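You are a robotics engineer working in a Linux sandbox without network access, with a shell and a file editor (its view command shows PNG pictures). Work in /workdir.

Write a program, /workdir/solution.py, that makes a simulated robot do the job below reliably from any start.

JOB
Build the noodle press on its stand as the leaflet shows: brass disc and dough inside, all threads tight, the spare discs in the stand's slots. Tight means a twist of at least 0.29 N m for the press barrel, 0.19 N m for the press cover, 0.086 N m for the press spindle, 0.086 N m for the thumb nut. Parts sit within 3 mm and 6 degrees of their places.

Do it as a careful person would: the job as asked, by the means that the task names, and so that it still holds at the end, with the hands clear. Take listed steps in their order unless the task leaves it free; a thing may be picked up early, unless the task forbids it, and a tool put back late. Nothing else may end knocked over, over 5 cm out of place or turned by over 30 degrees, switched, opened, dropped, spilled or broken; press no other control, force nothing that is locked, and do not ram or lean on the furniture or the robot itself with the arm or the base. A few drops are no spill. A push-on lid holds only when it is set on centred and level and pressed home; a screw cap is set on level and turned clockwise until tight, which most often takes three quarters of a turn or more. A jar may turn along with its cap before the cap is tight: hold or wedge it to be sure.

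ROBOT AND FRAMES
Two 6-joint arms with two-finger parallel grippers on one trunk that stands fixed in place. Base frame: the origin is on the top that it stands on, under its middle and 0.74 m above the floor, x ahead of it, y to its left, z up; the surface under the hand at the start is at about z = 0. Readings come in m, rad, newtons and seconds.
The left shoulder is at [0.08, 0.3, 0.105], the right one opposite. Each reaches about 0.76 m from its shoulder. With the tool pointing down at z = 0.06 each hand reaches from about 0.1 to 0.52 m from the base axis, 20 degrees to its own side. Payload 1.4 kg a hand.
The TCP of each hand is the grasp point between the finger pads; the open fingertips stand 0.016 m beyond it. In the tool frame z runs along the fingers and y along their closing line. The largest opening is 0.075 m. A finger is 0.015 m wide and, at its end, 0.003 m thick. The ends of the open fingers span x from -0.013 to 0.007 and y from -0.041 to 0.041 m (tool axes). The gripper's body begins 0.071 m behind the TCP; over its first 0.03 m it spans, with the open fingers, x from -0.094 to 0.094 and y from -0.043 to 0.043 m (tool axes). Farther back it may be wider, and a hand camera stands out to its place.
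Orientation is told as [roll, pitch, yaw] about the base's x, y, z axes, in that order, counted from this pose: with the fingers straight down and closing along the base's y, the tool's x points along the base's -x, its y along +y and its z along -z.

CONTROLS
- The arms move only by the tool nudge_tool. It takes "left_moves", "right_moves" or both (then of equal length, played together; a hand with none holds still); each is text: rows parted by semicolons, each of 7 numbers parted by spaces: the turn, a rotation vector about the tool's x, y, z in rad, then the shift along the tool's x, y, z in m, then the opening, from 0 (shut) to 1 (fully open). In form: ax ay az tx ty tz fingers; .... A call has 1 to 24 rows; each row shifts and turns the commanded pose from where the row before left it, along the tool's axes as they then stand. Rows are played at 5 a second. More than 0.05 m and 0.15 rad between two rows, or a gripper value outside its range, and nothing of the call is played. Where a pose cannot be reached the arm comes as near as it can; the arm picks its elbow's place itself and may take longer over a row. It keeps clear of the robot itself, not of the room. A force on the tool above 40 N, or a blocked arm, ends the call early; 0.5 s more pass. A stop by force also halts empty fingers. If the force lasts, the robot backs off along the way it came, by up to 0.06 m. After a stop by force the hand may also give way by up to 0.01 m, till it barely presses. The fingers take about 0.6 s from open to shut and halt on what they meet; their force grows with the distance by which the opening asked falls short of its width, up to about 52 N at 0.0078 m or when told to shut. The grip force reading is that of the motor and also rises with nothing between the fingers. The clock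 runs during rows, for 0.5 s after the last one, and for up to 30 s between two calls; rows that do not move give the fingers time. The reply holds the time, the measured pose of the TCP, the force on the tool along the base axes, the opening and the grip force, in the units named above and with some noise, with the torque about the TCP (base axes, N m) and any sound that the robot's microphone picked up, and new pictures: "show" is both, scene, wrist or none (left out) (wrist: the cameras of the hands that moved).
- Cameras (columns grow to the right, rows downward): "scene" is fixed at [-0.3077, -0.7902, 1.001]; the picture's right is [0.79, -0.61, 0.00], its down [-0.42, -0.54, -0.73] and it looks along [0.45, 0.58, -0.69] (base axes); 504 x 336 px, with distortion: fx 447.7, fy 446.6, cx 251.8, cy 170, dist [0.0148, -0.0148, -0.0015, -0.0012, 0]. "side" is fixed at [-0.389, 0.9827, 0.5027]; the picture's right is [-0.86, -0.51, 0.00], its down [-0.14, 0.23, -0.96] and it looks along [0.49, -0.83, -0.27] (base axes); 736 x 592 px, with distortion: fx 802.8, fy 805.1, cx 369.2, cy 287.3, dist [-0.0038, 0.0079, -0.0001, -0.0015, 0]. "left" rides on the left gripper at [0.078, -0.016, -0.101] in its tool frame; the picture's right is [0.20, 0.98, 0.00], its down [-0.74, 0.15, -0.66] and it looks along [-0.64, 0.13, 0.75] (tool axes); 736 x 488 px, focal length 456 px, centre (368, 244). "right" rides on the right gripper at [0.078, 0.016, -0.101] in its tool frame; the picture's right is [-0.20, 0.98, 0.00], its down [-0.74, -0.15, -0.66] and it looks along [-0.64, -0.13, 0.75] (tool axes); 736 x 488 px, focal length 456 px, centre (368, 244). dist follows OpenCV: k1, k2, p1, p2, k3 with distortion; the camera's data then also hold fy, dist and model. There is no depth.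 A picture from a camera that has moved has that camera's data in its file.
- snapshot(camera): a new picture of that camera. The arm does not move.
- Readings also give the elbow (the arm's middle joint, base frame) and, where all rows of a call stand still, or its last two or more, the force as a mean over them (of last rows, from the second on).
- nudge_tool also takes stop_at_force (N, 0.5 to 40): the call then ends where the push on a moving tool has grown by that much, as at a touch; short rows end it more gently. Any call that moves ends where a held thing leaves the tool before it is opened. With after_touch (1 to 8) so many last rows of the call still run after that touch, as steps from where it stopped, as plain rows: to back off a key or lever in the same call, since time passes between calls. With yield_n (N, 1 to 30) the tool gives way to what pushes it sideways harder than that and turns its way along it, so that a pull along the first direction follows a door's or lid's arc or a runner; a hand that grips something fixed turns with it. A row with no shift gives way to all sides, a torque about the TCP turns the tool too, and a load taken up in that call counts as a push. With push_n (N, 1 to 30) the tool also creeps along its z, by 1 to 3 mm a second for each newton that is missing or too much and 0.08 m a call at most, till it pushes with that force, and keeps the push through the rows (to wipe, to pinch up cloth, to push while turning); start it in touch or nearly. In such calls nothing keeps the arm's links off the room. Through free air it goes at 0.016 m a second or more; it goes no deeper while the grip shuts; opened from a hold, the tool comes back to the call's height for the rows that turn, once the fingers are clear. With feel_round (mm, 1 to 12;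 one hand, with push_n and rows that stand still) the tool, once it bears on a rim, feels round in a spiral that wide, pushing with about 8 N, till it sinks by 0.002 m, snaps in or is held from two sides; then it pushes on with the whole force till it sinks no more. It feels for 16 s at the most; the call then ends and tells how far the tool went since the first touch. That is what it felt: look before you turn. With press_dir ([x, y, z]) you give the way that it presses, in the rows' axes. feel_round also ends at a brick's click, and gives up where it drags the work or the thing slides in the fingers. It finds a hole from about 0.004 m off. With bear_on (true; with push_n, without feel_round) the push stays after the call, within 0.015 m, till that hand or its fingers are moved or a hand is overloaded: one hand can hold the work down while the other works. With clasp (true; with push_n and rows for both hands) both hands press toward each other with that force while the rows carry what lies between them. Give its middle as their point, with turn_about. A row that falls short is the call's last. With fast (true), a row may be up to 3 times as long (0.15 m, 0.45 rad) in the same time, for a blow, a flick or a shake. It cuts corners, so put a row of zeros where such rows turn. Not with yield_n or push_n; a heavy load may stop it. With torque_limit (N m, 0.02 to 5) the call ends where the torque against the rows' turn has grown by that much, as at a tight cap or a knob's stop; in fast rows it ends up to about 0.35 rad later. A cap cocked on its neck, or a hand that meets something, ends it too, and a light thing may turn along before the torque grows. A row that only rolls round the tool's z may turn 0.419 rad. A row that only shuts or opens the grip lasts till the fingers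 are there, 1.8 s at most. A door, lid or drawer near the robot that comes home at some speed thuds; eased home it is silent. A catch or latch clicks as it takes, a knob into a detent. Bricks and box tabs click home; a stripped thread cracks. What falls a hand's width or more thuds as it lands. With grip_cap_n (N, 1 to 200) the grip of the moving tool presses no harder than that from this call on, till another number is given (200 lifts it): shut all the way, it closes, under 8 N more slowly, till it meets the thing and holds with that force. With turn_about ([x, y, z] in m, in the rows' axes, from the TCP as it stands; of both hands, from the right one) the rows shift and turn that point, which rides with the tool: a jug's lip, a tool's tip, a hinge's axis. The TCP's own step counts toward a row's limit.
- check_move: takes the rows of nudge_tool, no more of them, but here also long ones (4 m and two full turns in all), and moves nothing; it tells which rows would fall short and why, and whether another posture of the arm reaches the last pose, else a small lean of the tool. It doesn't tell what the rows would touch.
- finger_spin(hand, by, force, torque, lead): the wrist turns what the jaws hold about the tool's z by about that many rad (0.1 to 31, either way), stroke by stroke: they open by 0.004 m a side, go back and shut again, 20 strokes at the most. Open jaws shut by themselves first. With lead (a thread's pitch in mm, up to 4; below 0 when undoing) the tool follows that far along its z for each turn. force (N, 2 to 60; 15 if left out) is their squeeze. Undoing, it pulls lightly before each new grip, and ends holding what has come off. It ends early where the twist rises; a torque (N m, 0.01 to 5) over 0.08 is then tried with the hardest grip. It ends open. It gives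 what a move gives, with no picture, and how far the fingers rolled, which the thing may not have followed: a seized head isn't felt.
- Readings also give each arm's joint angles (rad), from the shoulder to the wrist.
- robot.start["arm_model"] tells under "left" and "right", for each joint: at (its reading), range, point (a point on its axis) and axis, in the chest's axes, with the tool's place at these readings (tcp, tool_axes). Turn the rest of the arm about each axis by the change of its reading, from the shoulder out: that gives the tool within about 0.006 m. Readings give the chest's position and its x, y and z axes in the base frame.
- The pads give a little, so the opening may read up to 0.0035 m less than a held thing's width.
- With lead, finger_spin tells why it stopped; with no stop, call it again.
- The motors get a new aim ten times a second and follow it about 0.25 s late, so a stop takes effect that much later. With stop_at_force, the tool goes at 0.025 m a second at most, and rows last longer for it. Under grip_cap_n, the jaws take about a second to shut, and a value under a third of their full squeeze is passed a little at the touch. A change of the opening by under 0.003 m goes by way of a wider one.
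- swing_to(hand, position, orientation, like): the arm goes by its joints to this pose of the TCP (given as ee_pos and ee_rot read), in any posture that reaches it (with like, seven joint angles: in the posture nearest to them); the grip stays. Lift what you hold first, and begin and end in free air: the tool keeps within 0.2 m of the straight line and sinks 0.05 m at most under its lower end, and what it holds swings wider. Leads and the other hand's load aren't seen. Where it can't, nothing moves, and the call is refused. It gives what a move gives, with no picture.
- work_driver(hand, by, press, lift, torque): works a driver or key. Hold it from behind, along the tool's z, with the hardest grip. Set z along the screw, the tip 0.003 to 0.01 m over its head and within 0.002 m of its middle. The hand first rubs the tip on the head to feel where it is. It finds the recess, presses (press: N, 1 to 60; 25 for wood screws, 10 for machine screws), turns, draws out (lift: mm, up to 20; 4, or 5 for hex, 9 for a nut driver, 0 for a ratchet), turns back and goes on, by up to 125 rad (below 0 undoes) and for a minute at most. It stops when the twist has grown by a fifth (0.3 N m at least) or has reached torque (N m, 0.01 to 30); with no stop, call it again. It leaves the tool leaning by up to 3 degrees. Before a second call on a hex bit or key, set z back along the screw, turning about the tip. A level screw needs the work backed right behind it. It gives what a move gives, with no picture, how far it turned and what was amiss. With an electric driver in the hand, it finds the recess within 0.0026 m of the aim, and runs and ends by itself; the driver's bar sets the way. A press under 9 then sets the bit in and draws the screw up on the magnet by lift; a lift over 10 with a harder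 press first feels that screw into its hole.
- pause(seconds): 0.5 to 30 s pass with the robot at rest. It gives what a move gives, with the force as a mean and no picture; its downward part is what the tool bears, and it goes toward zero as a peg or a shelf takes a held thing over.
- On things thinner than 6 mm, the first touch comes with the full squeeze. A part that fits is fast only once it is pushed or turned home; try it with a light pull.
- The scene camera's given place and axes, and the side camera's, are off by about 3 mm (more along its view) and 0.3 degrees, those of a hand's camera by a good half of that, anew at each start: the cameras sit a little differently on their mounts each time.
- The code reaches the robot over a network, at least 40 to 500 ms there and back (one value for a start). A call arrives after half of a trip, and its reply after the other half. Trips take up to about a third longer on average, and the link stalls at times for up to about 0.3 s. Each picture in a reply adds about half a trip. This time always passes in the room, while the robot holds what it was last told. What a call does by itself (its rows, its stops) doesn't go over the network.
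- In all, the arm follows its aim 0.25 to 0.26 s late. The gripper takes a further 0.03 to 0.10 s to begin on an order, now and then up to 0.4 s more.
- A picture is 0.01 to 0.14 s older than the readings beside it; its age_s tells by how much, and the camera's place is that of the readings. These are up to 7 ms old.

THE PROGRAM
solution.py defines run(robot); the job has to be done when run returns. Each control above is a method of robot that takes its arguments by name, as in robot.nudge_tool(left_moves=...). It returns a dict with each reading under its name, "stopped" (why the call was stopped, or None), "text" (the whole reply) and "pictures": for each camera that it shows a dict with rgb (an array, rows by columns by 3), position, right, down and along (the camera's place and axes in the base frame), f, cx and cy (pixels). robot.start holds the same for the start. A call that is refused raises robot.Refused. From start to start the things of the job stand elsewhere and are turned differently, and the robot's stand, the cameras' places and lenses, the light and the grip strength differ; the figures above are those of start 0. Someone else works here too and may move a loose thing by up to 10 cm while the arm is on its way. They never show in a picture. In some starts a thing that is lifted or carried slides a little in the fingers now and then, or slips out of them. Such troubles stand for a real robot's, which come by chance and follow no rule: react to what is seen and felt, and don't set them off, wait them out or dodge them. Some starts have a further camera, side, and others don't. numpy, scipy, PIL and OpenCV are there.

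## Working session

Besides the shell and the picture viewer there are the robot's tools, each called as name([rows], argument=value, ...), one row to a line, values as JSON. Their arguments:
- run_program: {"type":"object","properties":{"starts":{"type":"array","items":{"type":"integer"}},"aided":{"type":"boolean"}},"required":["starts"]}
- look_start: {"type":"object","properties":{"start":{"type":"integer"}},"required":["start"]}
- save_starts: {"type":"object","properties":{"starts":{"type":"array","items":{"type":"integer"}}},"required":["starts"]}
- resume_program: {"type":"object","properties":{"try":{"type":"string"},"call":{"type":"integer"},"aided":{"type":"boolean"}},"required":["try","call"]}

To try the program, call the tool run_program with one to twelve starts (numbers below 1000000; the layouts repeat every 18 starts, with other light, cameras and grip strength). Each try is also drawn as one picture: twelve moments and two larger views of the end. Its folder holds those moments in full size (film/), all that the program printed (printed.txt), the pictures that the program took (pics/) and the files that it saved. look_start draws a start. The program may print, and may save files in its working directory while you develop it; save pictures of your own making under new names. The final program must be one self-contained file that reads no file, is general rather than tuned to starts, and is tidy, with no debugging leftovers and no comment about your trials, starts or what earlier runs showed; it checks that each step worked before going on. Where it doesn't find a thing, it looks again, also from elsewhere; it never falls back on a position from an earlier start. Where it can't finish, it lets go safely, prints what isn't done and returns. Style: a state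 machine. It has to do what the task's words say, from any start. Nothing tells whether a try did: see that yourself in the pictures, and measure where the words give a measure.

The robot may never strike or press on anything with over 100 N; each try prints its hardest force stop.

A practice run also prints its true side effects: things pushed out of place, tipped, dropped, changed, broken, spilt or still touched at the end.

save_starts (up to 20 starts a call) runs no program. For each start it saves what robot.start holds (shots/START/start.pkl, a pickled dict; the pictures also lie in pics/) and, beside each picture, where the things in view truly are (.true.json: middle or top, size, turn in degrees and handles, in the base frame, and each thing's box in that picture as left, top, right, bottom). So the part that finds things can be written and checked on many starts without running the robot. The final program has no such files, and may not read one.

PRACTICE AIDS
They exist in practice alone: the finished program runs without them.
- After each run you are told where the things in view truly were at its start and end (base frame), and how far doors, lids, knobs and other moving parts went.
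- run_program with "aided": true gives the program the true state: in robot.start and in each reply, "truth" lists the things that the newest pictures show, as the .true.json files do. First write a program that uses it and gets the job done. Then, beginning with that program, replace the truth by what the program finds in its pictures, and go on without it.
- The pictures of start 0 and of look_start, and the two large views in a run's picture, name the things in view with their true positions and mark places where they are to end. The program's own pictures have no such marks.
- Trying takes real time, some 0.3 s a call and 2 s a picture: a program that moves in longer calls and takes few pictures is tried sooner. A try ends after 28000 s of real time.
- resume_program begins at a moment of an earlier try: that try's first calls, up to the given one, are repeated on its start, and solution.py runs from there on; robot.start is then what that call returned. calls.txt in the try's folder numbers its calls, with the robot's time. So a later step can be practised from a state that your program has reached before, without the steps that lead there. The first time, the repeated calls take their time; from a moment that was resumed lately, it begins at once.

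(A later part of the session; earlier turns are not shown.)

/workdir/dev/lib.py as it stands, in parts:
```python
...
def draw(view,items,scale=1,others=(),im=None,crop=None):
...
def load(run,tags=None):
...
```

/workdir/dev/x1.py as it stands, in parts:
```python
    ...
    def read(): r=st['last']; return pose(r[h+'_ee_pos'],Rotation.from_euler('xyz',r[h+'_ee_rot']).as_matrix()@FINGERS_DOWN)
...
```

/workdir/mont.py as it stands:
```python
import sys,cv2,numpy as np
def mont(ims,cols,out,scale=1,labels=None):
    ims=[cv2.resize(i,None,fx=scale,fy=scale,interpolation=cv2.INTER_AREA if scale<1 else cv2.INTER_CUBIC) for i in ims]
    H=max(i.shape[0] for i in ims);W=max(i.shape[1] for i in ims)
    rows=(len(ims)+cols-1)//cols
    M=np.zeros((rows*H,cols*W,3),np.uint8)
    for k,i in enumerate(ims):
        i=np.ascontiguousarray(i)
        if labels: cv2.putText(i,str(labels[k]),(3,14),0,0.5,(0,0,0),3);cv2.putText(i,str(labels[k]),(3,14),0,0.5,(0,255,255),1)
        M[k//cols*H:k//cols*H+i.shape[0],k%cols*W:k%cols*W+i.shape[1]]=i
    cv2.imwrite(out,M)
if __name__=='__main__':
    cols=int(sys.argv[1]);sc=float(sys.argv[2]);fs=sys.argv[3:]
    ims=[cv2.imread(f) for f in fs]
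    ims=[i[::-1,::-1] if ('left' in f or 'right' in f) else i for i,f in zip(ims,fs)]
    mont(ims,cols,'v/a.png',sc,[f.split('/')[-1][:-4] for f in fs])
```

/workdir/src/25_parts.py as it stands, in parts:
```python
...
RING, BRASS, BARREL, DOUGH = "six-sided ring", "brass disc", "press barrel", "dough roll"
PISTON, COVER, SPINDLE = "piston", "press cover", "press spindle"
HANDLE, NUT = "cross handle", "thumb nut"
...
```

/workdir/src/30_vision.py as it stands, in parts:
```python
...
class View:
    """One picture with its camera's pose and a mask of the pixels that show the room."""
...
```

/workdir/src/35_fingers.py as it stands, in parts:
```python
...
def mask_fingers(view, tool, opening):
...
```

run_program(starts=[108,110,111,112,113,114,115,116,117,120,123,125], aided=true)

```text
start 108: the program ran to its end; ended at 136 s after 84 calls; force stops 0; side effects: none; picture: runs/018_start108/film.png
truly, at the start (base frame, m): six-sided ring middle [0.361, 0.138, 0.02], turned 96.0 degrees; brass disc middle [0.3, 0.065, 0.021], turned -90.0 degrees; steel disc middle [0.201, -0.13, 0.035], turned 180.0 degrees; copper disc middle [0.201, -0.07, 0.035], turned 180.0 degrees; black disc middle [0.201, -0.1, 0.035], turned 180.0 degrees; dough roll middle [0.164, -0.029, 0.04], turned 9.0 degrees; piston middle [0.335, 0.242, 0.012], turned -42.0 degrees; cross handle middle [0.245, -0.355, 0.025], turned 0.0 degrees; press barrel middle [0.232, 0.253, 0.043], turned 74.0 degrees; press cover middle [0.147, -0.206, 0.021], turned -12.0 degrees; press spindle middle [0.375, -0.355, 0.064], turned -90.0 degrees; thumb nut middle [0.206, -0.308, 0.022], turned 70.0 degrees; egg pakoda middle [0.394, 0.371, 0.025], turned -60.0 degrees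; red chutney pot middle [0.478, 0.371, 0.026], turned -90.0 degrees; egg pakoda middle [0.318, 0.371, 0.025], turned 160.0 degrees; platter middle [0.4, 0.41, 0.006], turned -90.0 degrees
truly, at the end (base frame, m): six-sided ring middle [0.361, 0.138, 0.02], turned 96.0 degrees; brass disc middle [0.3, 0.065, 0.021], turned -90.0 degrees; steel disc middle [0.201, -0.13, 0.035], turned 180.0 degrees; copper disc middle [0.201, -0.07, 0.035], turned 180.0 degrees; black disc middle [0.201, -0.1, 0.035], turned 180.0 degrees; dough roll middle [0.164, -0.029, 0.04], turned 9.0 degrees; piston middle [0.335, 0.242, 0.012], turned -42.0 degrees; cross handle middle [0.245, -0.355, 0.025], turned 0.0 degrees; press barrel middle [0.232, 0.253, 0.043], turned 74.0 degrees; press cover middle [0.147, -0.206, 0.021], turned -12.0 degrees; press spindle middle [0.375, -0.355, 0.064], turned -90.0 degrees; thumb nut middle [0.206, -0.308, 0.022], turned 70.0 degrees; egg pakoda middle [0.318, 0.371, 0.025], turned 160.0 degrees; egg pakoda middle [0.394, 0.371, 0.025], turned -60.0 degrees; egg pakoda middle [0.318, 0.449, 0.025], turned 90.0 degrees; platter middle [0.4, 0.41, 0.006], turned -90.0 degrees
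  83   133 cal right 0.68 186 [ 0.81  0.    0.1  -0.04 -0.07  0.  ]
  84   136 real 141.91 cpu 7.11

start 110: the program ran to its end; ended at 158 s after 83 calls; force stops 0; side effects: none; picture: runs/018_start110/film.png
truly, at the start (base frame, m): six-sided ring middle [0.184, 0.2, 0.015], turned -94.0 degrees; brass disc middle [0.35, 0.115, 0.021], turned -90.0 degrees; steel disc middle [0.251, -0.08, 0.035], turned 180.0 degrees; copper disc middle [0.251, -0.02, 0.035], turned 180.0 degrees; black disc middle [0.251, -0.05, 0.035], turned 180.0 degrees; dough roll middle [0.162, 0.038, 0.019], turned -93.0 degrees; piston middle [0.279, 0.092, 0.024], turned -27.0 degrees; cross handle middle [0.295, -0.305, 0.025], turned 0.0 degrees; press barrel middle [0.251, 0.295, 0.043], turned -42.0 degrees; press cover middle [0.158, -0.124, 0.013], turned -123.0 degrees; press spindle middle [0.425, -0.305, 0.064], turned -90.0 degrees; thumb nut middle [0.387, -0.255, 0.022], turned 178.0 degrees; egg pakoda middle [0.368, 0.421, 0.025], turned 160.0 degrees; egg pakoda middle [0.444, 0.421, 0.025], turned -60.0 degrees; red chutney pot middle [0.528, 0.421, 0.026], turned -90.0 degrees; platter middle [0.45, 0.46, 0.006], turned -90.0 degrees
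truly, at the end (base frame, m): six-sided ring middle [0.184, 0.2, 0.015], turned -94.0 degrees; brass disc middle [0.35, 0.115, 0.021], turned -90.0 degrees; steel disc middle [0.251, -0.08, 0.035], turned 180.0 degrees; copper disc middle [0.251, -0.02, 0.035], turned 180.0 degrees; black disc middle [0.251, -0.05, 0.035], turned 180.0 degrees; dough roll middle [0.162, 0.038, 0.019], turned -93.0 degrees; piston middle [0.279, 0.092, 0.024], turned -27.0 degrees; cross handle middle [0.295, -0.305, 0.025], turned 0.0 degrees; press barrel middle [0.251, 0.295, 0.043], turned -42.0 degrees; press cover middle [0.158, -0.124, 0.013], turned -123.0 degrees; press spindle middle [0.425, -0.305, 0.064], turned -90.0 degrees; thumb nut middle [0.387, -0.255, 0.022], turned 178.0 degrees; egg pakoda middle [0.368, 0.421, 0.025], turned 160.0 degrees; egg pakoda middle [0.444, 0.421, 0.025], turned -60.0 degrees; egg pakoda middle [0.368, 0.499, 0.025], turned 90.0 degrees; platter middle [0.45, 0.46, 0.006], turned -90.0 degrees
  82   155 cal right 0.61 292 [-0.29 -0.36 -0.5   0.07 -0.02  0.04]
  83   158 real 153.87 cpu 7.28

start 111: the program ran to its end; ended at 149 s after 84 calls; force stops 0; side effects: none; picture: runs/018_start111/film.png
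truly, at the start (base frame, m): six-sided ring middle [0.131, -0.102, 0.014], turned 51.0 degrees; brass disc middle [0.3, 0.165, 0.021], turned -90.0 degrees; steel disc middle [0.201, -0.03, 0.035], turned -180.0 degrees; copper disc middle [0.201, 0.03, 0.035], turned -180.0 degrees; black disc middle [0.201, 0.0, 0.035], turned -180.0 degrees; dough roll middle [0.138, 0.167, 0.028], turned 48.0 degrees; piston middle [0.263, 0.32, 0.012], turned 94.0 degrees; cross handle middle [0.245, -0.255, 0.025], turned 0.0 degrees; press barrel middle [0.366, 0.193, 0.055], turned 70.0 degrees; press cover middle [0.277, -0.338, 0.013], turned -45.0 degrees; press spindle middle [0.375, -0.255, 0.064], turned -90.0 degrees; thumb nut middle [0.414, 0.043, 0.022], turned 21.0 degrees; egg pakoda middle [0.394, 0.471, 0.025], turned -60.0 degrees; egg pakoda middle [0.318, 0.471, 0.025], turned 160.0 degrees; red chutney pot middle [0.478, 0.471, 0.026], turned -90.0 degrees; platter middle [0.4, 0.51, 0.006], turned -90.0 degrees
truly, at the end (base frame, m): six-sided ring middle [0.131, -0.102, 0.014], turned 51.0 degrees; brass disc middle [0.3, 0.165, 0.021], turned -90.0 degrees; steel disc middle [0.201, -0.03, 0.035], turned -180.0 degrees; copper disc middle [0.201, 0.03, 0.035], turned -180.0 degrees; black disc middle [0.201, 0.0, 0.035], turned -180.0 degrees; dough roll middle [0.138, 0.167, 0.028], turned 48.0 degrees; piston middle [0.263, 0.32, 0.012], turned 94.0 degrees; cross handle middle [0.245, -0.255, 0.025], turned 0.0 degrees; press barrel middle [0.366, 0.193, 0.055], turned 70.0 degrees; press cover middle [0.277, -0.338, 0.013], turned -45.0 degrees; press spindle middle [0.375, -0.255, 0.064], turned -90.0 degrees; thumb nut middle [0.414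, 0.043, 0.022], turned 21.0 degrees; egg pakoda middle [0.318, 0.471, 0.025], turned 160.0 degrees; egg pakoda middle [0.394, 0.471, 0.025], turned -60.0 degrees; red chutney pot middle [0.478, 0.471, 0.026], turned -90.0 degrees; platter middle [0.4, 0.51, 0.006], turned -90.0 degrees
  83   146 cal right 0.59 238 [-0.03  0.31  0.23 -0.27  0.05 -0.12]
  84   149 real 133.04 cpu 7.83

start 112: the program ran to its end; ended at 133 s after 83 calls; force stops 0; side effects: none; picture: runs/018_start112/film.png
truly, at the start (base frame, m): six-sided ring middle [0.439, 0.089, 0.02], turned 94.0 degrees; brass disc middle [0.35, 0.115, 0.021], turned -90.0 degrees; steel disc middle [0.251, -0.08, 0.035], turned 180.0 degrees; copper disc middle [0.251, -0.02, 0.035], turned 180.0 degrees; black disc middle [0.251, -0.05, 0.035], turned 180.0 degrees; dough roll middle [0.25, 0.18, 0.04], turned -33.0 degrees; piston middle [0.356, 0.293, 0.012], turned -34.0 degrees; cross handle middle [0.295, -0.305, 0.025], turned 0.0 degrees; press barrel middle [0.494, 0.209, 0.043], turned 92.0 degrees; press cover middle [0.189, -0.234, 0.02], turned 49.0 degrees; press spindle middle [0.425, -0.305, 0.064], turned -90.0 degrees; thumb nut middle [0.449, -0.372, 0.01], turned -83.0 degrees; egg pakoda middle [0.368, 0.421, 0.025], turned 160.0 degrees; egg pakoda middle [0.444, 0.421, 0.025], turned -60.0 degrees; red chutney pot middle [0.528, 0.421, 0.026], turned -90.0 degrees; platter middle [0.45, 0.46, 0.006], turned -90.0 degrees
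truly, at the end (base frame, m): six-sided ring middle [0.439, 0.089, 0.02], turned 94.0 degrees; brass disc middle [0.35, 0.115, 0.021], turned -90.0 degrees; steel disc middle [0.251, -0.08, 0.035], turned 180.0 degrees; copper disc middle [0.251, -0.02, 0.035], turned 180.0 degrees; black disc middle [0.251, -0.05, 0.035], turned 180.0 degrees; dough roll middle [0.25, 0.18, 0.04], turned -33.0 degrees; piston middle [0.356, 0.293, 0.012], turned -34.0 degrees; cross handle middle [0.295, -0.305, 0.025], turned 0.0 degrees; press barrel middle [0.494, 0.209, 0.043], turned 92.0 degrees; press cover middle [0.189, -0.234, 0.02], turned 49.0 degrees; press spindle middle [0.425, -0.305, 0.064], turned -90.0 degrees; thumb nut middle [0.449, -0.372, 0.01], turned -83.0 degrees; egg pakoda middle [0.368, 0.421, 0.025], turned 160.0 degrees; egg pakoda middle [0.444, 0.421, 0.025], turned -60.0 degrees; egg pakoda middle [0.368, 0.499, 0.025], turned 90.0 degrees; platter middle [0.45, 0.46, 0.006], turned -90.0 degrees
  82   130 cal right 0.66 94 [-0.86  0.49 -0.47  0.07  0.1  -0.19]
  83   133 real 122.16 cpu 6.91

start 113: the program ran to its end; ended at 158 s after 83 calls; force stops 0; side effects: none; picture: runs/018_start113/film.png
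truly, at the start (base frame, m): six-sided ring middle [0.171, 0.206, 0.008], turned 45.0 degrees; brass disc middle [0.35, 0.165, 0.021], turned -90.0 degrees; steel disc middle [0.251, -0.03, 0.035], turned 180.0 degrees; copper disc middle [0.251, 0.03, 0.035], turned 180.0 degrees; black disc middle [0.251, 0.0, 0.035], turned 180.0 degrees; dough roll middle [0.267, 0.112, 0.04], turned 144.0 degrees; piston middle [0.423, 0.35, 0.012], turned 149.0 degrees; cross handle middle [0.295, -0.255, 0.025], turned 0.0 degrees; press barrel middle [0.315, 0.379, 0.024], turned -175.0 degrees; press cover middle [0.499, -0.271, 0.013], turned -77.0 degrees; press spindle middle [0.425, -0.255, 0.064], turned -90.0 degrees; thumb nut middle [0.164, 0.001, 0.01], turned -176.0 degrees; egg pakoda middle [0.368, 0.471, 0.025], turned 160.0 degrees; egg pakoda middle [0.444, 0.471, 0.025], turned -60.0 degrees; red chutney pot middle [0.528, 0.471, 0.026], turned -90.0 degrees; platter middle [0.45, 0.51, 0.006], turned -90.0 degrees
truly, at the end (base frame, m): six-sided ring middle [0.171, 0.206, 0.008], turned 45.0 degrees; brass disc middle [0.35, 0.165, 0.021], turned -90.0 degrees; steel disc middle [0.251, -0.03, 0.035], turned 180.0 degrees; copper disc middle [0.251, 0.03, 0.035], turned 180.0 degrees; black disc middle [0.251, 0.0, 0.035], turned 180.0 degrees; dough roll middle [0.267, 0.112, 0.04], turned 144.0 degrees; piston middle [0.423, 0.35, 0.012], turned 149.0 degrees; cross handle middle [0.295, -0.255, 0.025], turned 0.0 degrees; press barrel middle [0.315, 0.379, 0.024], turned -175.0 degrees; press cover middle [0.499, -0.271, 0.013], turned -77.0 degrees; press spindle middle [0.425, -0.255, 0.064], turned -90.0 degrees; thumb nut middle [0.164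, 0.001, 0.01], turned -176.0 degrees; egg pakoda middle [0.368, 0.471, 0.025], turned 160.0 degrees; egg pakoda middle [0.444, 0.471, 0.025], turned -60.0 degrees; egg pakoda middle [0.368, 0.549, 0.025], turned 90.0 degrees; platter middle [0.45, 0.51, 0.006], turned -90.0 degrees
  82   154 cal right 0.50 135 [-0.7   1.19 -0.74 -0.06  0.13  0.02]
  83   158 real 157.18 cpu 7.38

start 114: the program ran to its end; ended at 127 s after 83 calls; force stops 0; side effects: none; picture: runs/018_start114/film.png
truly, at the start (base frame, m): six-sided ring middle [0.247, 0.267, 0.02], turned -126.0 degrees; brass disc middle [0.35, 0.215, 0.021], turned -90.0 degrees; steel disc middle [0.251, 0.02, 0.035], turned -180.0 degrees; copper disc middle [0.251, 0.08, 0.035], turned 180.0 degrees; black disc middle [0.251, 0.05, 0.035], turned -180.0 degrees; dough roll middle [0.153, 0.161, 0.028], turned -75.0 degrees; piston middle [0.202, 0.121, 0.021], turned 85.0 degrees; cross handle middle [0.295, -0.205, 0.025], turned 0.0 degrees; press barrel middle [0.5, 0.406, 0.024], turned 172.0 degrees; press cover middle [0.421, -0.304, 0.013], turned -52.0 degrees; press spindle middle [0.425, -0.205, 0.064], turned -90.0 degrees; thumb nut middle [0.24, -0.157, 0.022], turned -31.0 degrees; noodle press leaflet middle [0.596, 0.139, 0.133], turned -87.0 degrees; egg pakoda middle [0.368, 0.521, 0.025], turned 160.0 degrees; egg pakoda middle [0.444, 0.521, 0.025], turned -60.0 degrees; red chutney pot middle [0.528, 0.521, 0.026], turned -90.0 degrees
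truly, at the end (base frame, m): six-sided ring middle [0.247, 0.267, 0.02], turned -126.0 degrees; brass disc middle [0.35, 0.215, 0.021], turned -90.0 degrees; steel disc middle [0.251, 0.02, 0.035], turned -180.0 degrees; copper disc middle [0.251, 0.08, 0.035], turned 180.0 degrees; black disc middle [0.251, 0.05, 0.035], turned -180.0 degrees; dough roll middle [0.153, 0.161, 0.028], turned -75.0 degrees; piston middle [0.202, 0.121, 0.021], turned 85.0 degrees; cross handle middle [0.295, -0.205, 0.025], turned 0.0 degrees; press barrel middle [0.5, 0.406, 0.024], turned 172.0 degrees; press cover middle [0.421, -0.304, 0.013], turned -52.0 degrees; press spindle middle [0.425, -0.205, 0.064], turned -90.0 degrees; thumb nut middle [0.24, -0.157, 0.022], turned -31.0 degrees; egg pakoda middle [0.368, 0.521, 0.025], turned 160.0 degrees; egg pakoda middle [0.444, 0.521, 0.025], turned -60.0 degrees; bamboo parts board middle [0.34, 0.05, 0.02], turned -90.0 degrees; press stand middle [0.38, 0.03, 0.031], turned -90.0 degrees
  82   124 cal right 0.57 365 [ 0.02  1.04  0.76 -0.33  0.28  0.17]
  83   127 real 137.38 cpu 7.83

start 115: the program ran to its end; ended at 109 s after 78 calls; force stops 0; side effects: none; picture: runs/018_start115/film.png
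truly, at the start (base frame, m): six-sided ring middle [0.204, 0.11, 0.018], turned -72.0 degrees; brass disc middle [0.35, 0.115, 0.021], turned -90.0 degrees; steel disc middle [0.251, -0.08, 0.035], turned 180.0 degrees; copper disc middle [0.251, -0.02, 0.035], turned 180.0 degrees; black disc middle [0.251, -0.05, 0.035], turned 180.0 degrees; dough roll middle [0.405, 0.178, 0.04], turned -19.0 degrees; piston middle [0.177, -0.091, 0.012], turned -18.0 degrees; cross handle middle [0.295, -0.305, 0.025], turned 0.0 degrees; press barrel middle [0.193, 0.269, 0.043], turned 60.0 degrees; press cover middle [0.487, -0.351, 0.019], turned 5.0 degrees; press spindle middle [0.425, -0.305, 0.064], turned -90.0 degrees; thumb nut middle [0.465, -0.185, 0.022], turned -173.0 degrees; egg pakoda middle [0.368, 0.421, 0.025], turned 160.0 degrees; egg pakoda middle [0.444, 0.421, 0.025], turned -60.0 degrees; red chutney pot middle [0.528, 0.421, 0.026], turned -90.0 degrees; platter middle [0.45, 0.46, 0.006], turned -90.0 degrees
truly, at the end (base frame, m): six-sided ring middle [0.204, 0.11, 0.018], turned -72.0 degrees; brass disc middle [0.35, 0.115, 0.021], turned -90.0 degrees; steel disc middle [0.251, -0.08, 0.035], turned 180.0 degrees; copper disc middle [0.251, -0.02, 0.035], turned 180.0 degrees; black disc middle [0.251, -0.05, 0.035], turned 180.0 degrees; dough roll middle [0.405, 0.178, 0.04], turned -19.0 degrees; piston middle [0.177, -0.091, 0.012], turned -18.0 degrees; cross handle middle [0.295, -0.305, 0.025], turned 0.0 degrees; press barrel middle [0.193, 0.269, 0.043], turned 60.0 degrees; press cover middle [0.487, -0.351, 0.019], turned 5.0 degrees; press spindle middle [0.425, -0.305, 0.064], turned -90.0 degrees; thumb nut middle [0.465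, -0.185, 0.022], turned -173.0 degrees; egg pakoda middle [0.368, 0.421, 0.025], turned 160.0 degrees; egg pakoda middle [0.444, 0.421, 0.025], turned -60.0 degrees; egg pakoda middle [0.368, 0.499, 0.025], turned 90.0 degrees; platter middle [0.45, 0.46, 0.006], turned -90.0 degrees
  77   107 cal right 0.55 477 [-0.54 -0.38  0.2  -0.05 -0.07  0.02]
  78   109 real 122.14 cpu 6.53

start 116: the program ran to its end; ended at 144 s after 82 calls; force stops 0; side effects: none; picture: runs/018_start116/film.png
truly, at the start (base frame, m): six-sided ring middle [0.407, 0.162, 0.017], turned 145.0 degrees; brass disc middle [0.35, 0.015, 0.021], turned -90.0 degrees; steel disc middle [0.251, -0.18, 0.035], turned -180.0 degrees; copper disc middle [0.251, -0.12, 0.035], turned -180.0 degrees; black disc middle [0.251, -0.15, 0.035], turned -180.0 degrees; dough roll middle [0.302, 0.204, 0.028], turned 4.0 degrees; piston middle [0.16, -0.064, 0.012], turned -142.0 degrees; cross handle middle [0.295, -0.405, 0.025], turned 0.0 degrees; press barrel middle [0.187, 0.186, 0.024], turned 28.0 degrees; press cover middle [0.331, -0.484, 0.013], turned 125.0 degrees; press spindle middle [0.425, -0.405, 0.064], turned -90.0 degrees; thumb nut middle [0.509, -0.435, 0.01], turned 115.0 degrees; egg pakoda middle [0.368, 0.321, 0.025], turned 160.0 degrees; egg pakoda middle [0.444, 0.321, 0.025], turned -60.0 degrees; platter middle [0.45, 0.36, 0.006], turned -90.0 degrees; egg pakoda middle [0.368, 0.399, 0.025], turned 90.0 degrees
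truly, at the end (base frame, m): six-sided ring middle [0.407, 0.162, 0.017], turned 145.0 degrees; brass disc middle [0.35, 0.015, 0.021], turned -90.0 degrees; steel disc middle [0.251, -0.18, 0.035], turned -180.0 degrees; copper disc middle [0.251, -0.12, 0.035], turned -180.0 degrees; black disc middle [0.251, -0.15, 0.035], turned -180.0 degrees; dough roll middle [0.302, 0.204, 0.028], turned 4.0 degrees; piston middle [0.16, -0.064, 0.012], turned -142.0 degrees; cross handle middle [0.295, -0.405, 0.025], turned 0.0 degrees; press barrel middle [0.187, 0.186, 0.024], turned 28.0 degrees; press cover middle [0.331, -0.484, 0.013], turned 125.0 degrees; press spindle middle [0.425, -0.405, 0.064], turned -90.0 degrees; thumb nut middle [0.509, -0.435, 0.01], turned 115.0 degrees; egg pakoda middle [0.368, 0.321, 0.025], turned 160.0 degrees; egg pakoda middle [0.368, 0.399, 0.025], turned 90.0 degrees; egg pakoda middle [0.444, 0.321, 0.025], turned -60.0 degrees; press stand middle [0.38, -0.17, 0.031], turned -90.0 degrees
  81   141 cal right 0.48 145 [-0.03  0.47 -1.   -0.06 -0.   -0.15]
  82   144 real 127.30 cpu 6.80

start 117: the program ran to its end; ended at 163 s after 83 calls; force stops 0; side effects: none; picture: runs/018_start117/film.png
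truly, at the start (base frame, m): six-sided ring middle [0.222, 0.198, 0.02], turned 30.0 degrees; brass disc middle [0.3, 0.065, 0.021], turned -90.0 degrees; steel disc middle [0.201, -0.13, 0.035], turned 180.0 degrees; copper disc middle [0.201, -0.07, 0.035], turned 180.0 degrees; black disc middle [0.201, -0.1, 0.035], turned 180.0 degrees; dough roll middle [0.13, -0.002, 0.028], turned -149.0 degrees; piston middle [0.388, 0.061, 0.024], turned -144.0 degrees; cross handle middle [0.245, -0.355, 0.025], turned 0.0 degrees; press barrel middle [0.316, 0.23, 0.043], turned -91.0 degrees; press cover middle [0.246, -0.29, 0.025], turned -156.0 degrees; press spindle middle [0.375, -0.355, 0.064], turned -90.0 degrees; thumb nut middle [0.395, -0.433, 0.01], turned 60.0 degrees; egg pakoda middle [0.394, 0.371, 0.025], turned -60.0 degrees; red chutney pot middle [0.478, 0.371, 0.026], turned -90.0 degrees; egg pakoda middle [0.318, 0.371, 0.025], turned 160.0 degrees; platter middle [0.4, 0.41, 0.006], turned -90.0 degrees
truly, at the end (base frame, m): six-sided ring middle [0.222, 0.198, 0.02], turned 30.0 degrees; brass disc middle [0.3, 0.065, 0.021], turned -90.0 degrees; steel disc middle [0.201, -0.13, 0.035], turned 180.0 degrees; copper disc middle [0.201, -0.07, 0.035], turned 180.0 degrees; black disc middle [0.201, -0.1, 0.035], turned 180.0 degrees; dough roll middle [0.13, -0.002, 0.028], turned -149.0 degrees; piston middle [0.388, 0.061, 0.024], turned -144.0 degrees; cross handle middle [0.245, -0.355, 0.025], turned 0.0 degrees; press barrel middle [0.316, 0.23, 0.043], turned -91.0 degrees; press cover middle [0.246, -0.29, 0.025], turned -156.0 degrees; press spindle middle [0.375, -0.355, 0.064], turned -90.0 degrees; thumb nut middle [0.395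, -0.433, 0.01], turned 60.0 degrees; egg pakoda middle [0.318, 0.371, 0.025], turned 160.0 degrees; egg pakoda middle [0.394, 0.371, 0.025], turned -60.0 degrees; egg pakoda middle [0.318, 0.449, 0.025], turned 90.0 degrees; platter middle [0.4, 0.41, 0.006], turned -90.0 degrees
  82   160 cal right 0.54 101 [-0.13  0.07  0.04  0.09  0.1  -0.16]
  83   163 real 154.61 cpu 7.17

start 120: the program ran to its end; ended at 137 s after 83 calls; force stops 0; side effects: none; picture: runs/018_start120/film.png
truly, at the start (base frame, m): six-sided ring middle [0.176, 0.132, 0.02], turned -86.0 degrees; brass disc middle [0.3, 0.165, 0.021], turned -90.0 degrees; steel disc middle [0.201, -0.03, 0.035], turned 180.0 degrees; copper disc middle [0.201, 0.03, 0.035], turned 180.0 degrees; black disc middle [0.201, 0.0, 0.035], turned 180.0 degrees; dough roll middle [0.236, 0.354, 0.028], turned -145.0 degrees; piston middle [0.371, 0.35, 0.012], turned 178.0 degrees; cross handle middle [0.245, -0.255, 0.025], turned 0.0 degrees; press barrel middle [0.317, 0.357, 0.024], turned -2.0 degrees; press cover middle [0.435, -0.32, 0.019], turned -36.0 degrees; press spindle middle [0.375, -0.255, 0.064], turned -90.0 degrees; thumb nut middle [0.142, -0.186, 0.01], turned 79.0 degrees; egg pakoda middle [0.394, 0.471, 0.025], turned -60.0 degrees; red chutney pot middle [0.478, 0.471, 0.026], turned -90.0 degrees; egg pakoda middle [0.318, 0.471, 0.025], turned 160.0 degrees; platter middle [0.4, 0.51, 0.006], turned -90.0 degrees
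truly, at the end (base frame, m): six-sided ring middle [0.176, 0.132, 0.02], turned -86.0 degrees; brass disc middle [0.3, 0.165, 0.021], turned -90.0 degrees; steel disc middle [0.201, -0.03, 0.035], turned 180.0 degrees; copper disc middle [0.201, 0.03, 0.035], turned 180.0 degrees; black disc middle [0.201, 0.0, 0.035], turned 180.0 degrees; dough roll middle [0.236, 0.354, 0.028], turned -145.0 degrees; piston middle [0.371, 0.35, 0.012], turned 178.0 degrees; cross handle middle [0.245, -0.255, 0.025], turned 0.0 degrees; press barrel middle [0.317, 0.357, 0.024], turned -2.0 degrees; press cover middle [0.435, -0.32, 0.019], turned -36.0 degrees; press spindle middle [0.375, -0.255, 0.064], turned -90.0 degrees; thumb nut middle [0.142, -0.186, 0.01], turned 79.0 degrees; egg pakoda middle [0.318, 0.471, 0.025], turned 160.0 degrees; egg pakoda middle [0.394, 0.471, 0.025], turned -60.0 degrees; red chutney pot middle [0.478, 0.471, 0.026], turned -90.0 degrees; platter middle [0.4, 0.51, 0.006], turned -90.0 degrees
  82   132 cal right 0.57 144 [ 0.07  0.82  0.28  0.09 -0.12  0.16]
  83   136 real 142.10 cpu 7.19

start 123: the program ran to its end; ended at 109 s after 78 calls; force stops 0; side effects: none; picture: runs/018_start123/film.png
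truly, at the start (base frame, m): six-sided ring middle [0.262, 0.015, 0.02], turned -90.0 degrees; brass disc middle [0.35, 0.015, 0.021], turned -90.0 degrees; steel disc middle [0.251, -0.18, 0.035], turned -180.0 degrees; copper disc middle [0.251, -0.12, 0.035], turned -180.0 degrees; black disc middle [0.251, -0.15, 0.035], turned -180.0 degrees; dough roll middle [0.166, -0.06, 0.018], turned -91.0 degrees; piston middle [0.357, 0.186, 0.012], turned 158.0 degrees; cross handle middle [0.295, -0.405, 0.025], turned 0.0 degrees; press barrel middle [0.232, 0.095, 0.055], turned 81.0 degrees; press cover middle [0.177, -0.363, 0.013], turned -34.0 degrees; press spindle middle [0.425, -0.405, 0.064], turned -90.0 degrees; thumb nut middle [0.37, -0.359, 0.022], turned -94.0 degrees; egg pakoda middle [0.368, 0.321, 0.025], turned 160.0 degrees; egg pakoda middle [0.444, 0.321, 0.025], turned -60.0 degrees; platter middle [0.45, 0.36, 0.006], turned -90.0 degrees; egg pakoda middle [0.368, 0.399, 0.025], turned 90.0 degrees
truly, at the end (base frame, m): six-sided ring middle [0.262, 0.015, 0.02], turned -90.0 degrees; brass disc middle [0.35, 0.015, 0.021], turned -90.0 degrees; steel disc middle [0.251, -0.18, 0.035], turned -180.0 degrees; copper disc middle [0.251, -0.12, 0.035], turned -180.0 degrees; black disc middle [0.251, -0.15, 0.035], turned -180.0 degrees; dough roll middle [0.166, -0.06, 0.018], turned -91.0 degrees; piston middle [0.357, 0.186, 0.012], turned 158.0 degrees; cross handle middle [0.295, -0.405, 0.025], turned 0.0 degrees; press barrel middle [0.232, 0.095, 0.055], turned 81.0 degrees; press cover middle [0.177, -0.363, 0.013], turned -34.0 degrees; press spindle middle [0.425, -0.405, 0.064], turned -90.0 degrees; thumb nut middle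 [0.37, -0.359, 0.022], turned -94.0 degrees; egg pakoda middle [0.368, 0.321, 0.025], turned 160.0 degrees; egg pakoda middle [0.368, 0.399, 0.025], turned 90.0 degrees; egg pakoda middle [0.444, 0.321, 0.025], turned -60.0 degrees; egg pakoda middle [0.444, 0.399, 0.025], turned -130.0 degrees
bot_link.py", line 67, in call
           ~~~~~~~~~~~~^^
Refused: it found no way there; nothing moved

  77   109 real 120.34 cpu 6.37

start 125: the program ran to its end; ended at 114 s after 82 calls; force stops 0; side effects: none; picture: runs/018_start125/film.png
truly, at the start (base frame, m): six-sided ring middle [0.273, 0.001, 0.02], turned -177.0 degrees; brass disc middle [0.35, 0.065, 0.021], turned -90.0 degrees; steel disc middle [0.251, -0.13, 0.035], turned 180.0 degrees; copper disc middle [0.251, -0.07, 0.035], turned 180.0 degrees; black disc middle [0.251, -0.1, 0.035], turned 180.0 degrees; dough roll middle [0.521, 0.151, 0.028], turned -145.0 degrees; piston middle [0.472, 0.225, 0.012], turned 25.0 degrees; cross handle middle [0.295, -0.355, 0.025], turned 0.0 degrees; press barrel middle [0.165, 0.004, 0.043], turned -126.0 degrees; press cover middle [0.331, -0.441, 0.013], turned 84.0 degrees; press spindle middle [0.425, -0.355, 0.064], turned -90.0 degrees; thumb nut middle [0.25, -0.413, 0.015], turned 164.0 degrees; egg pakoda middle [0.368, 0.371, 0.025], turned 160.0 degrees; egg pakoda middle [0.444, 0.371, 0.025], turned -60.0 degrees; platter middle [0.45, 0.41, 0.006], turned -90.0 degrees; red chutney pot middle [0.528, 0.371, 0.026], turned -90.0 degrees
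truly, at the end (base frame, m): six-sided ring middle [0.273, 0.001, 0.02], turned -177.0 degrees; brass disc middle [0.35, 0.065, 0.021], turned -90.0 degrees; steel disc middle [0.251, -0.13, 0.035], turned 180.0 degrees; copper disc middle [0.251, -0.07, 0.035], turned 180.0 degrees; black disc middle [0.251, -0.1, 0.035], turned 180.0 degrees; dough roll middle [0.521, 0.151, 0.028], turned -145.0 degrees; piston middle [0.472, 0.225, 0.012], turned 25.0 degrees; cross handle middle [0.295, -0.355, 0.025], turned 0.0 degrees; press barrel middle [0.165, 0.004, 0.043], turned -126.0 degrees; press cover middle [0.331, -0.441, 0.013], turned 84.0 degrees; press spindle middle [0.425, -0.355, 0.064], turned -90.0 degrees; thumb nut middle [0.25, -0.413, 0.015], turned 164.0 degrees; egg pakoda middle [0.368, 0.371, 0.025], turned 160.0 degrees; egg pakoda middle [0.444, 0.371, 0.025], turned -60.0 degrees; egg pakoda middle [0.368, 0.449, 0.025], turned 90.0 degrees; press stand middle [0.38, -0.12, 0.031], turned -90.0 degrees
  81   112 cal right 0.61 189 [ 0.59 -0.14  0.18 -0.02 -0.06  0.05]
  82   114 real 114.29 cpu 6.45
```

```bash
cd /workdir; grep -v " cal \|real" runs/018_*/log.txt | grep -v "^runs[^ ]*:  *File\|~~\|\^\^" | cut -c1-260 | head -30; cat >> dev/lib.py <<'EOF'
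import json
def views(run):
    log,board,arms=pickle.load(open(f'/workdir/runs/{run}/log.pkl','rb')); out=[]
    for l in log:
        f=f"/workdir/runs/{run}/pics/{l['n']:03d}_{l['hand']}"; p=json.load(open(f+'.json')); p['rgb']=cv2.imread(f+'.png')[:,:,::-1]
        v=View(p); v.camera=l['camera']; mask_fingers(v,l['tool'],l['width']); v.l=l; v.tag=l['tag']; out.append(v)
    return out,board
EOF
cat > dev/s4.py <<'EOF'
from lib import *
ims=[];lab=[]
for s,names in [(108,[COVER]),(110,[RING,DOUGH]),(111,[RING]),(112,[COVER]),(114,[PISTON,BARREL]),(115,[RING,COVER]),(116,[RING,BARREL,NUT]),(117,[NUT]),(125,[NUT]),(120,[COVER])]:
    V,b=views(f'018_start{s}')
    for v in V:
        if v.tag in names:
            c=np.array(v.l['truth'][v.tag]['centre']); sc=(100 if v.tag in(BARREL,DOUGH) else 150 if v.tag in (RING,COVER) else 230)/(0.06*456/norm(c-v.eye))
            ims.append(draw(v,[],sc,crop=(c,220/sc,220/sc)));lab.append('%d %s'%(s,v.tag[-6:]))
mont(ims,6,'/workdir/v/a.png',1,lab)
EOF
cd dev && python3 s4.py
```

```text
runs/018_start108/log.txt:  76   119   !! right hand out of reach, approached as far as the arm can: row 20 (row 20: the arm would meet the robot's body; short by 0.01 m and 0.105 rad)
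runs/018_start108/log.txt:  77   120 press cover the right arm fell short
runs/018_start115/log.txt:  60    79 press barrel a pose is out of reach
runs/018_start115/log.txt:  60    79 press barrel a pose is out of reach
runs/018_start123/log.txt:  77   109   !! right hand out of reach, approached as far as the arm can: row 11 (row 11: the arm would meet the robot's body; short by 0.007 m and 0.14 rad)
runs/018_start123/log.txt:  77   109 Traceback (most recent call last):
runs/018_start123/log.txt:    try: main(P_)
runs/018_start123/log.txt:    try: arm.travel(tools[cost.argmin()]); look(arm,n)
runs/018_start123/log.txt:    return self.follow(path)
runs/018_start123/log.txt:    self.send(commands + commands[-1:])
runs/018_start123/log.txt:    self.regain_command()
runs/018_start123/log.txt:    self.reply = self.robot.swing_to(hand=self.hand, position=self.reply[self.hand + "_ee_pos"],
runs/018_start123/log.txt:                                     orientation=self.reply[self.hand + "_ee_rot"])
runs/018_start123/log.txt:    x=f(**a);s.n+=1;s.note(x);s.last=x
runs/018_start123/log.txt:    return self._answer()
runs/018_start123/log.txt:    raise Refused(got["refused"])
runs/018_start123/log.txt:Refused: it found no way there; nothing moved
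runs/018_start123/log.txt:Traceback (most recent call last):
  File "/workdir/dev/s4.py", line 4, in <module>
    V,b=views(f'018_start{s}')
        ~~~~~^^^^^^^^^^^^^^^^^
  File "/workdir/dev/lib.py", line 51, in views
    f=f"/workdir/runs/{run}/pics/{l['n']:03d}_{l['hand']}"; p=json.load(open(f+'.json')); p['rgb']=cv2.imread(f+'.png')[:,:,::-1]
                                                                        ~~~~^^^^^^^^^^^
FileNotFoundError: [Errno 2] No such file or directory: '/workdir/runs/018_start108/pics/010_left.json'
```

View /workdir/v/a.png

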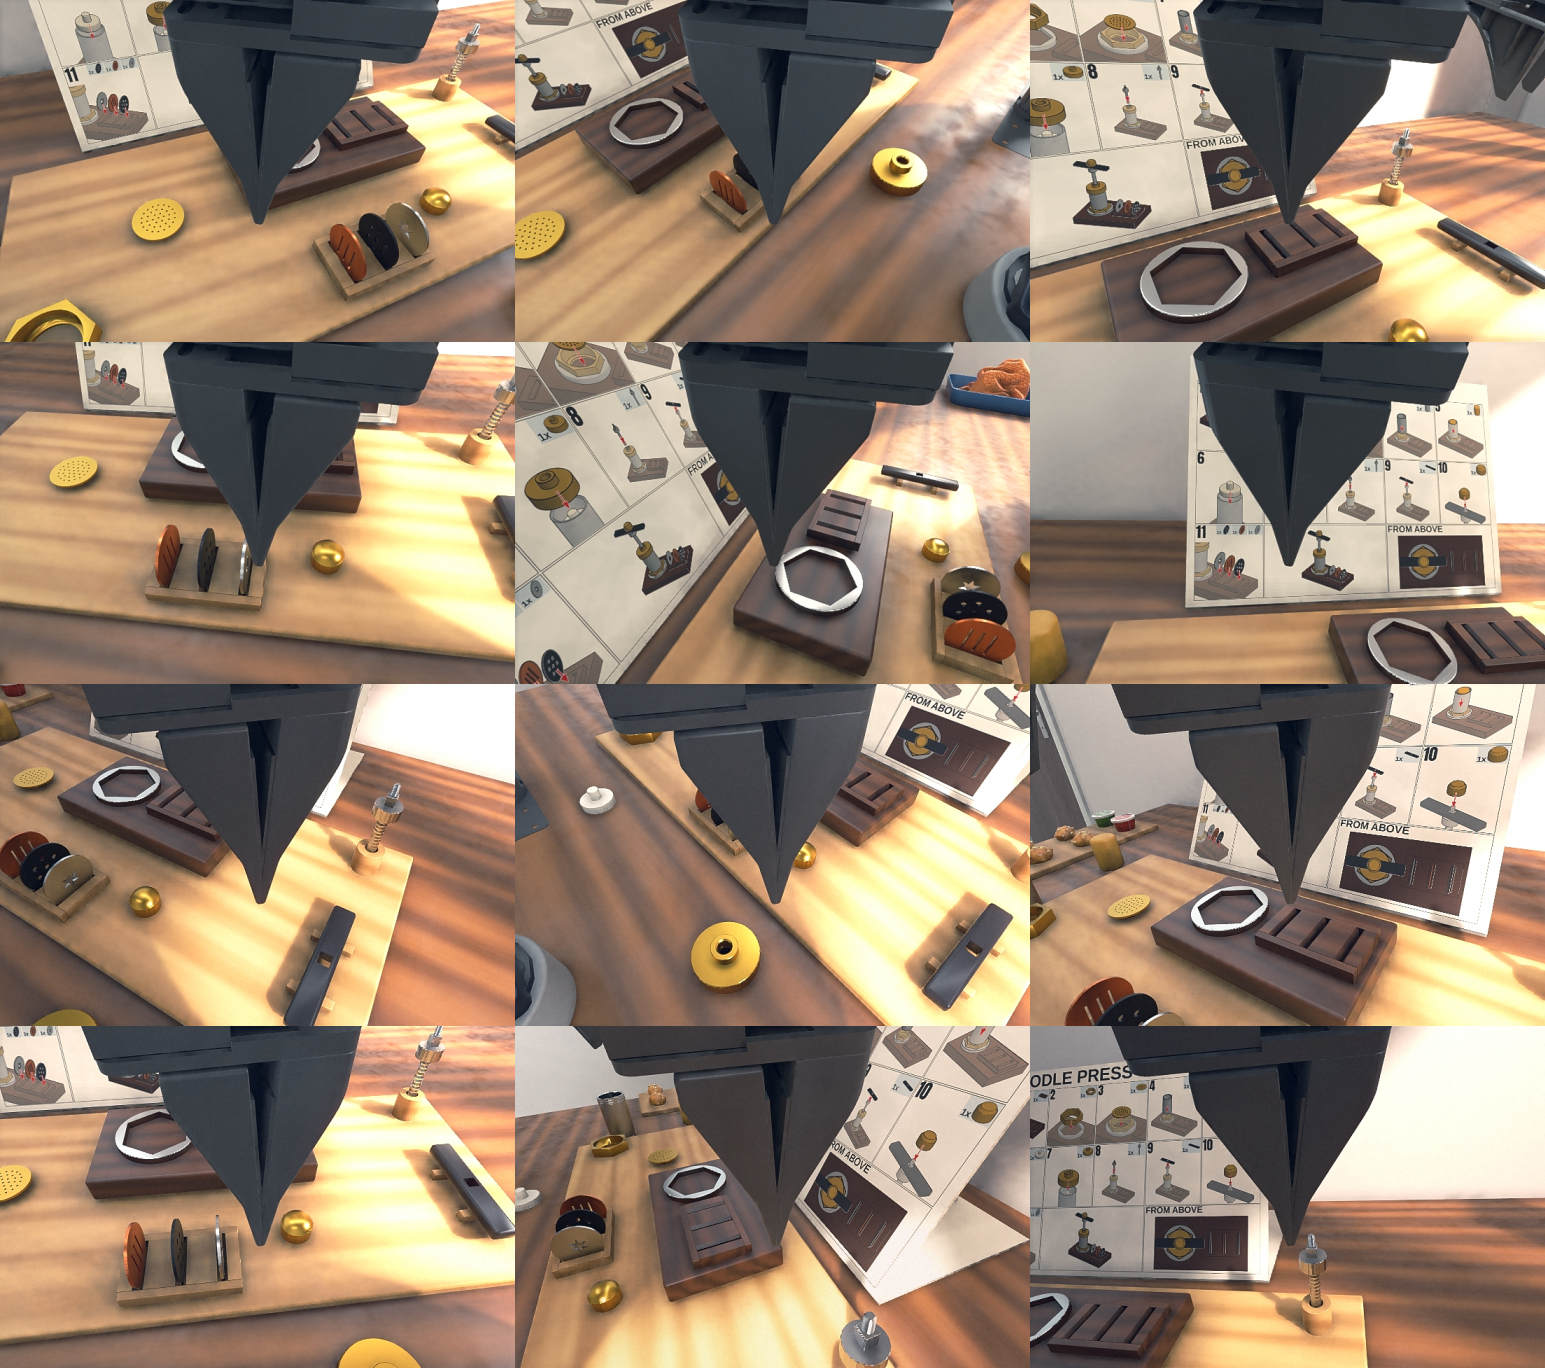

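```bash
cd /workdir && ls runs/018_start108 runs/018_start108/pics | head -30; ls runs/018_start108/pics | wc -l; head -14 runs/018_start108/calls.txt | cut -c1-100; ls -l --time-style=full-iso runs/018_start*/film.png | cut -c30-
```

```text
runs/018_start108:
calls.txt
film
film.png
log.pkl
log.txt
pics
printed.txt
solution.py

runs/018_start108/pics:
000_left.json
000_left.png
000_right.json
000_right.png
000_scene.json
000_scene.png
000_side.json
000_side.png
004_left.json
004_left.png
009_right.json
009_right.png
012_left.json
012_left.png
014_left.json
014_left.png
016_left.json
016_left.png
019_left.json
82
1 1.4 s nudge_tool
2 3.7 s nudge_tool
3 4.5 s swing_to
4 4.6 s snapshot
5 6.3 s nudge_tool
6 8.6 s nudge_tool
7 9.4 s swing_to
8 9.5 s snapshot
9 11.9 s nudge_tool
10 12.1 s snapshot
11 14.4 s nudge_tool
12 14.5 s snapshot
13 16.9 s nudge_tool
14 17.1 s snapshot
964 1970-01-01 00:00:00.000000000 +0000 runs/018_start108/film.png
053 1970-01-01 00:00:00.000000000 +0000 runs/018_start110/film.png
851 1970-01-01 00:00:00.000000000 +0000 runs/018_start111/film.png
072 1970-01-01 00:00:00.000000000 +0000 runs/018_start112/film.png
688 1970-01-01 00:00:00.000000000 +0000 runs/018_start113/film.png
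310 1970-01-01 00:00:00.000000000 +0000 runs/018_start114/film.png
339 1970-01-01 00:00:00.000000000 +0000 runs/018_start115/film.png
689 1970-01-01 00:00:00.000000000 +0000 runs/018_start116/film.png
403 1970-01-01 00:00:00.000000000 +0000 runs/018_start117/film.png
591 1970-01-01 00:00:00.000000000 +0000 runs/018_start120/film.png
635 1970-01-01 00:00:00.000000000 +0000 runs/018_start123/film.png
237 1970-01-01 00:00:00.000000000 +0000 runs/018_start125/film.png
```

```bash
cd /workdir && sed -i "s/{l\['n'\]:03d}/{l['n']+2:03d}/" dev/lib.py && python3 - <<'EOF'
s=open('dev/lib.py').read()
s=s.replace("""    for l in log:
        f=f"/workdir/runs/{run}/pics/{l['n']+2:03d}_{l['hand']}";""","""    fs=sorted(glob.glob(f'/workdir/runs/{run}/pics/*.png')); fs=[f[:-4] for f in fs if '/000_' not in f][2:]
    for l,f in zip(log,fs):
       """)
open('dev/lib.py','w').write(s)
EOF
cd dev && rm ../v/a.png; python3 s4.py
```

```text
(no output)
```

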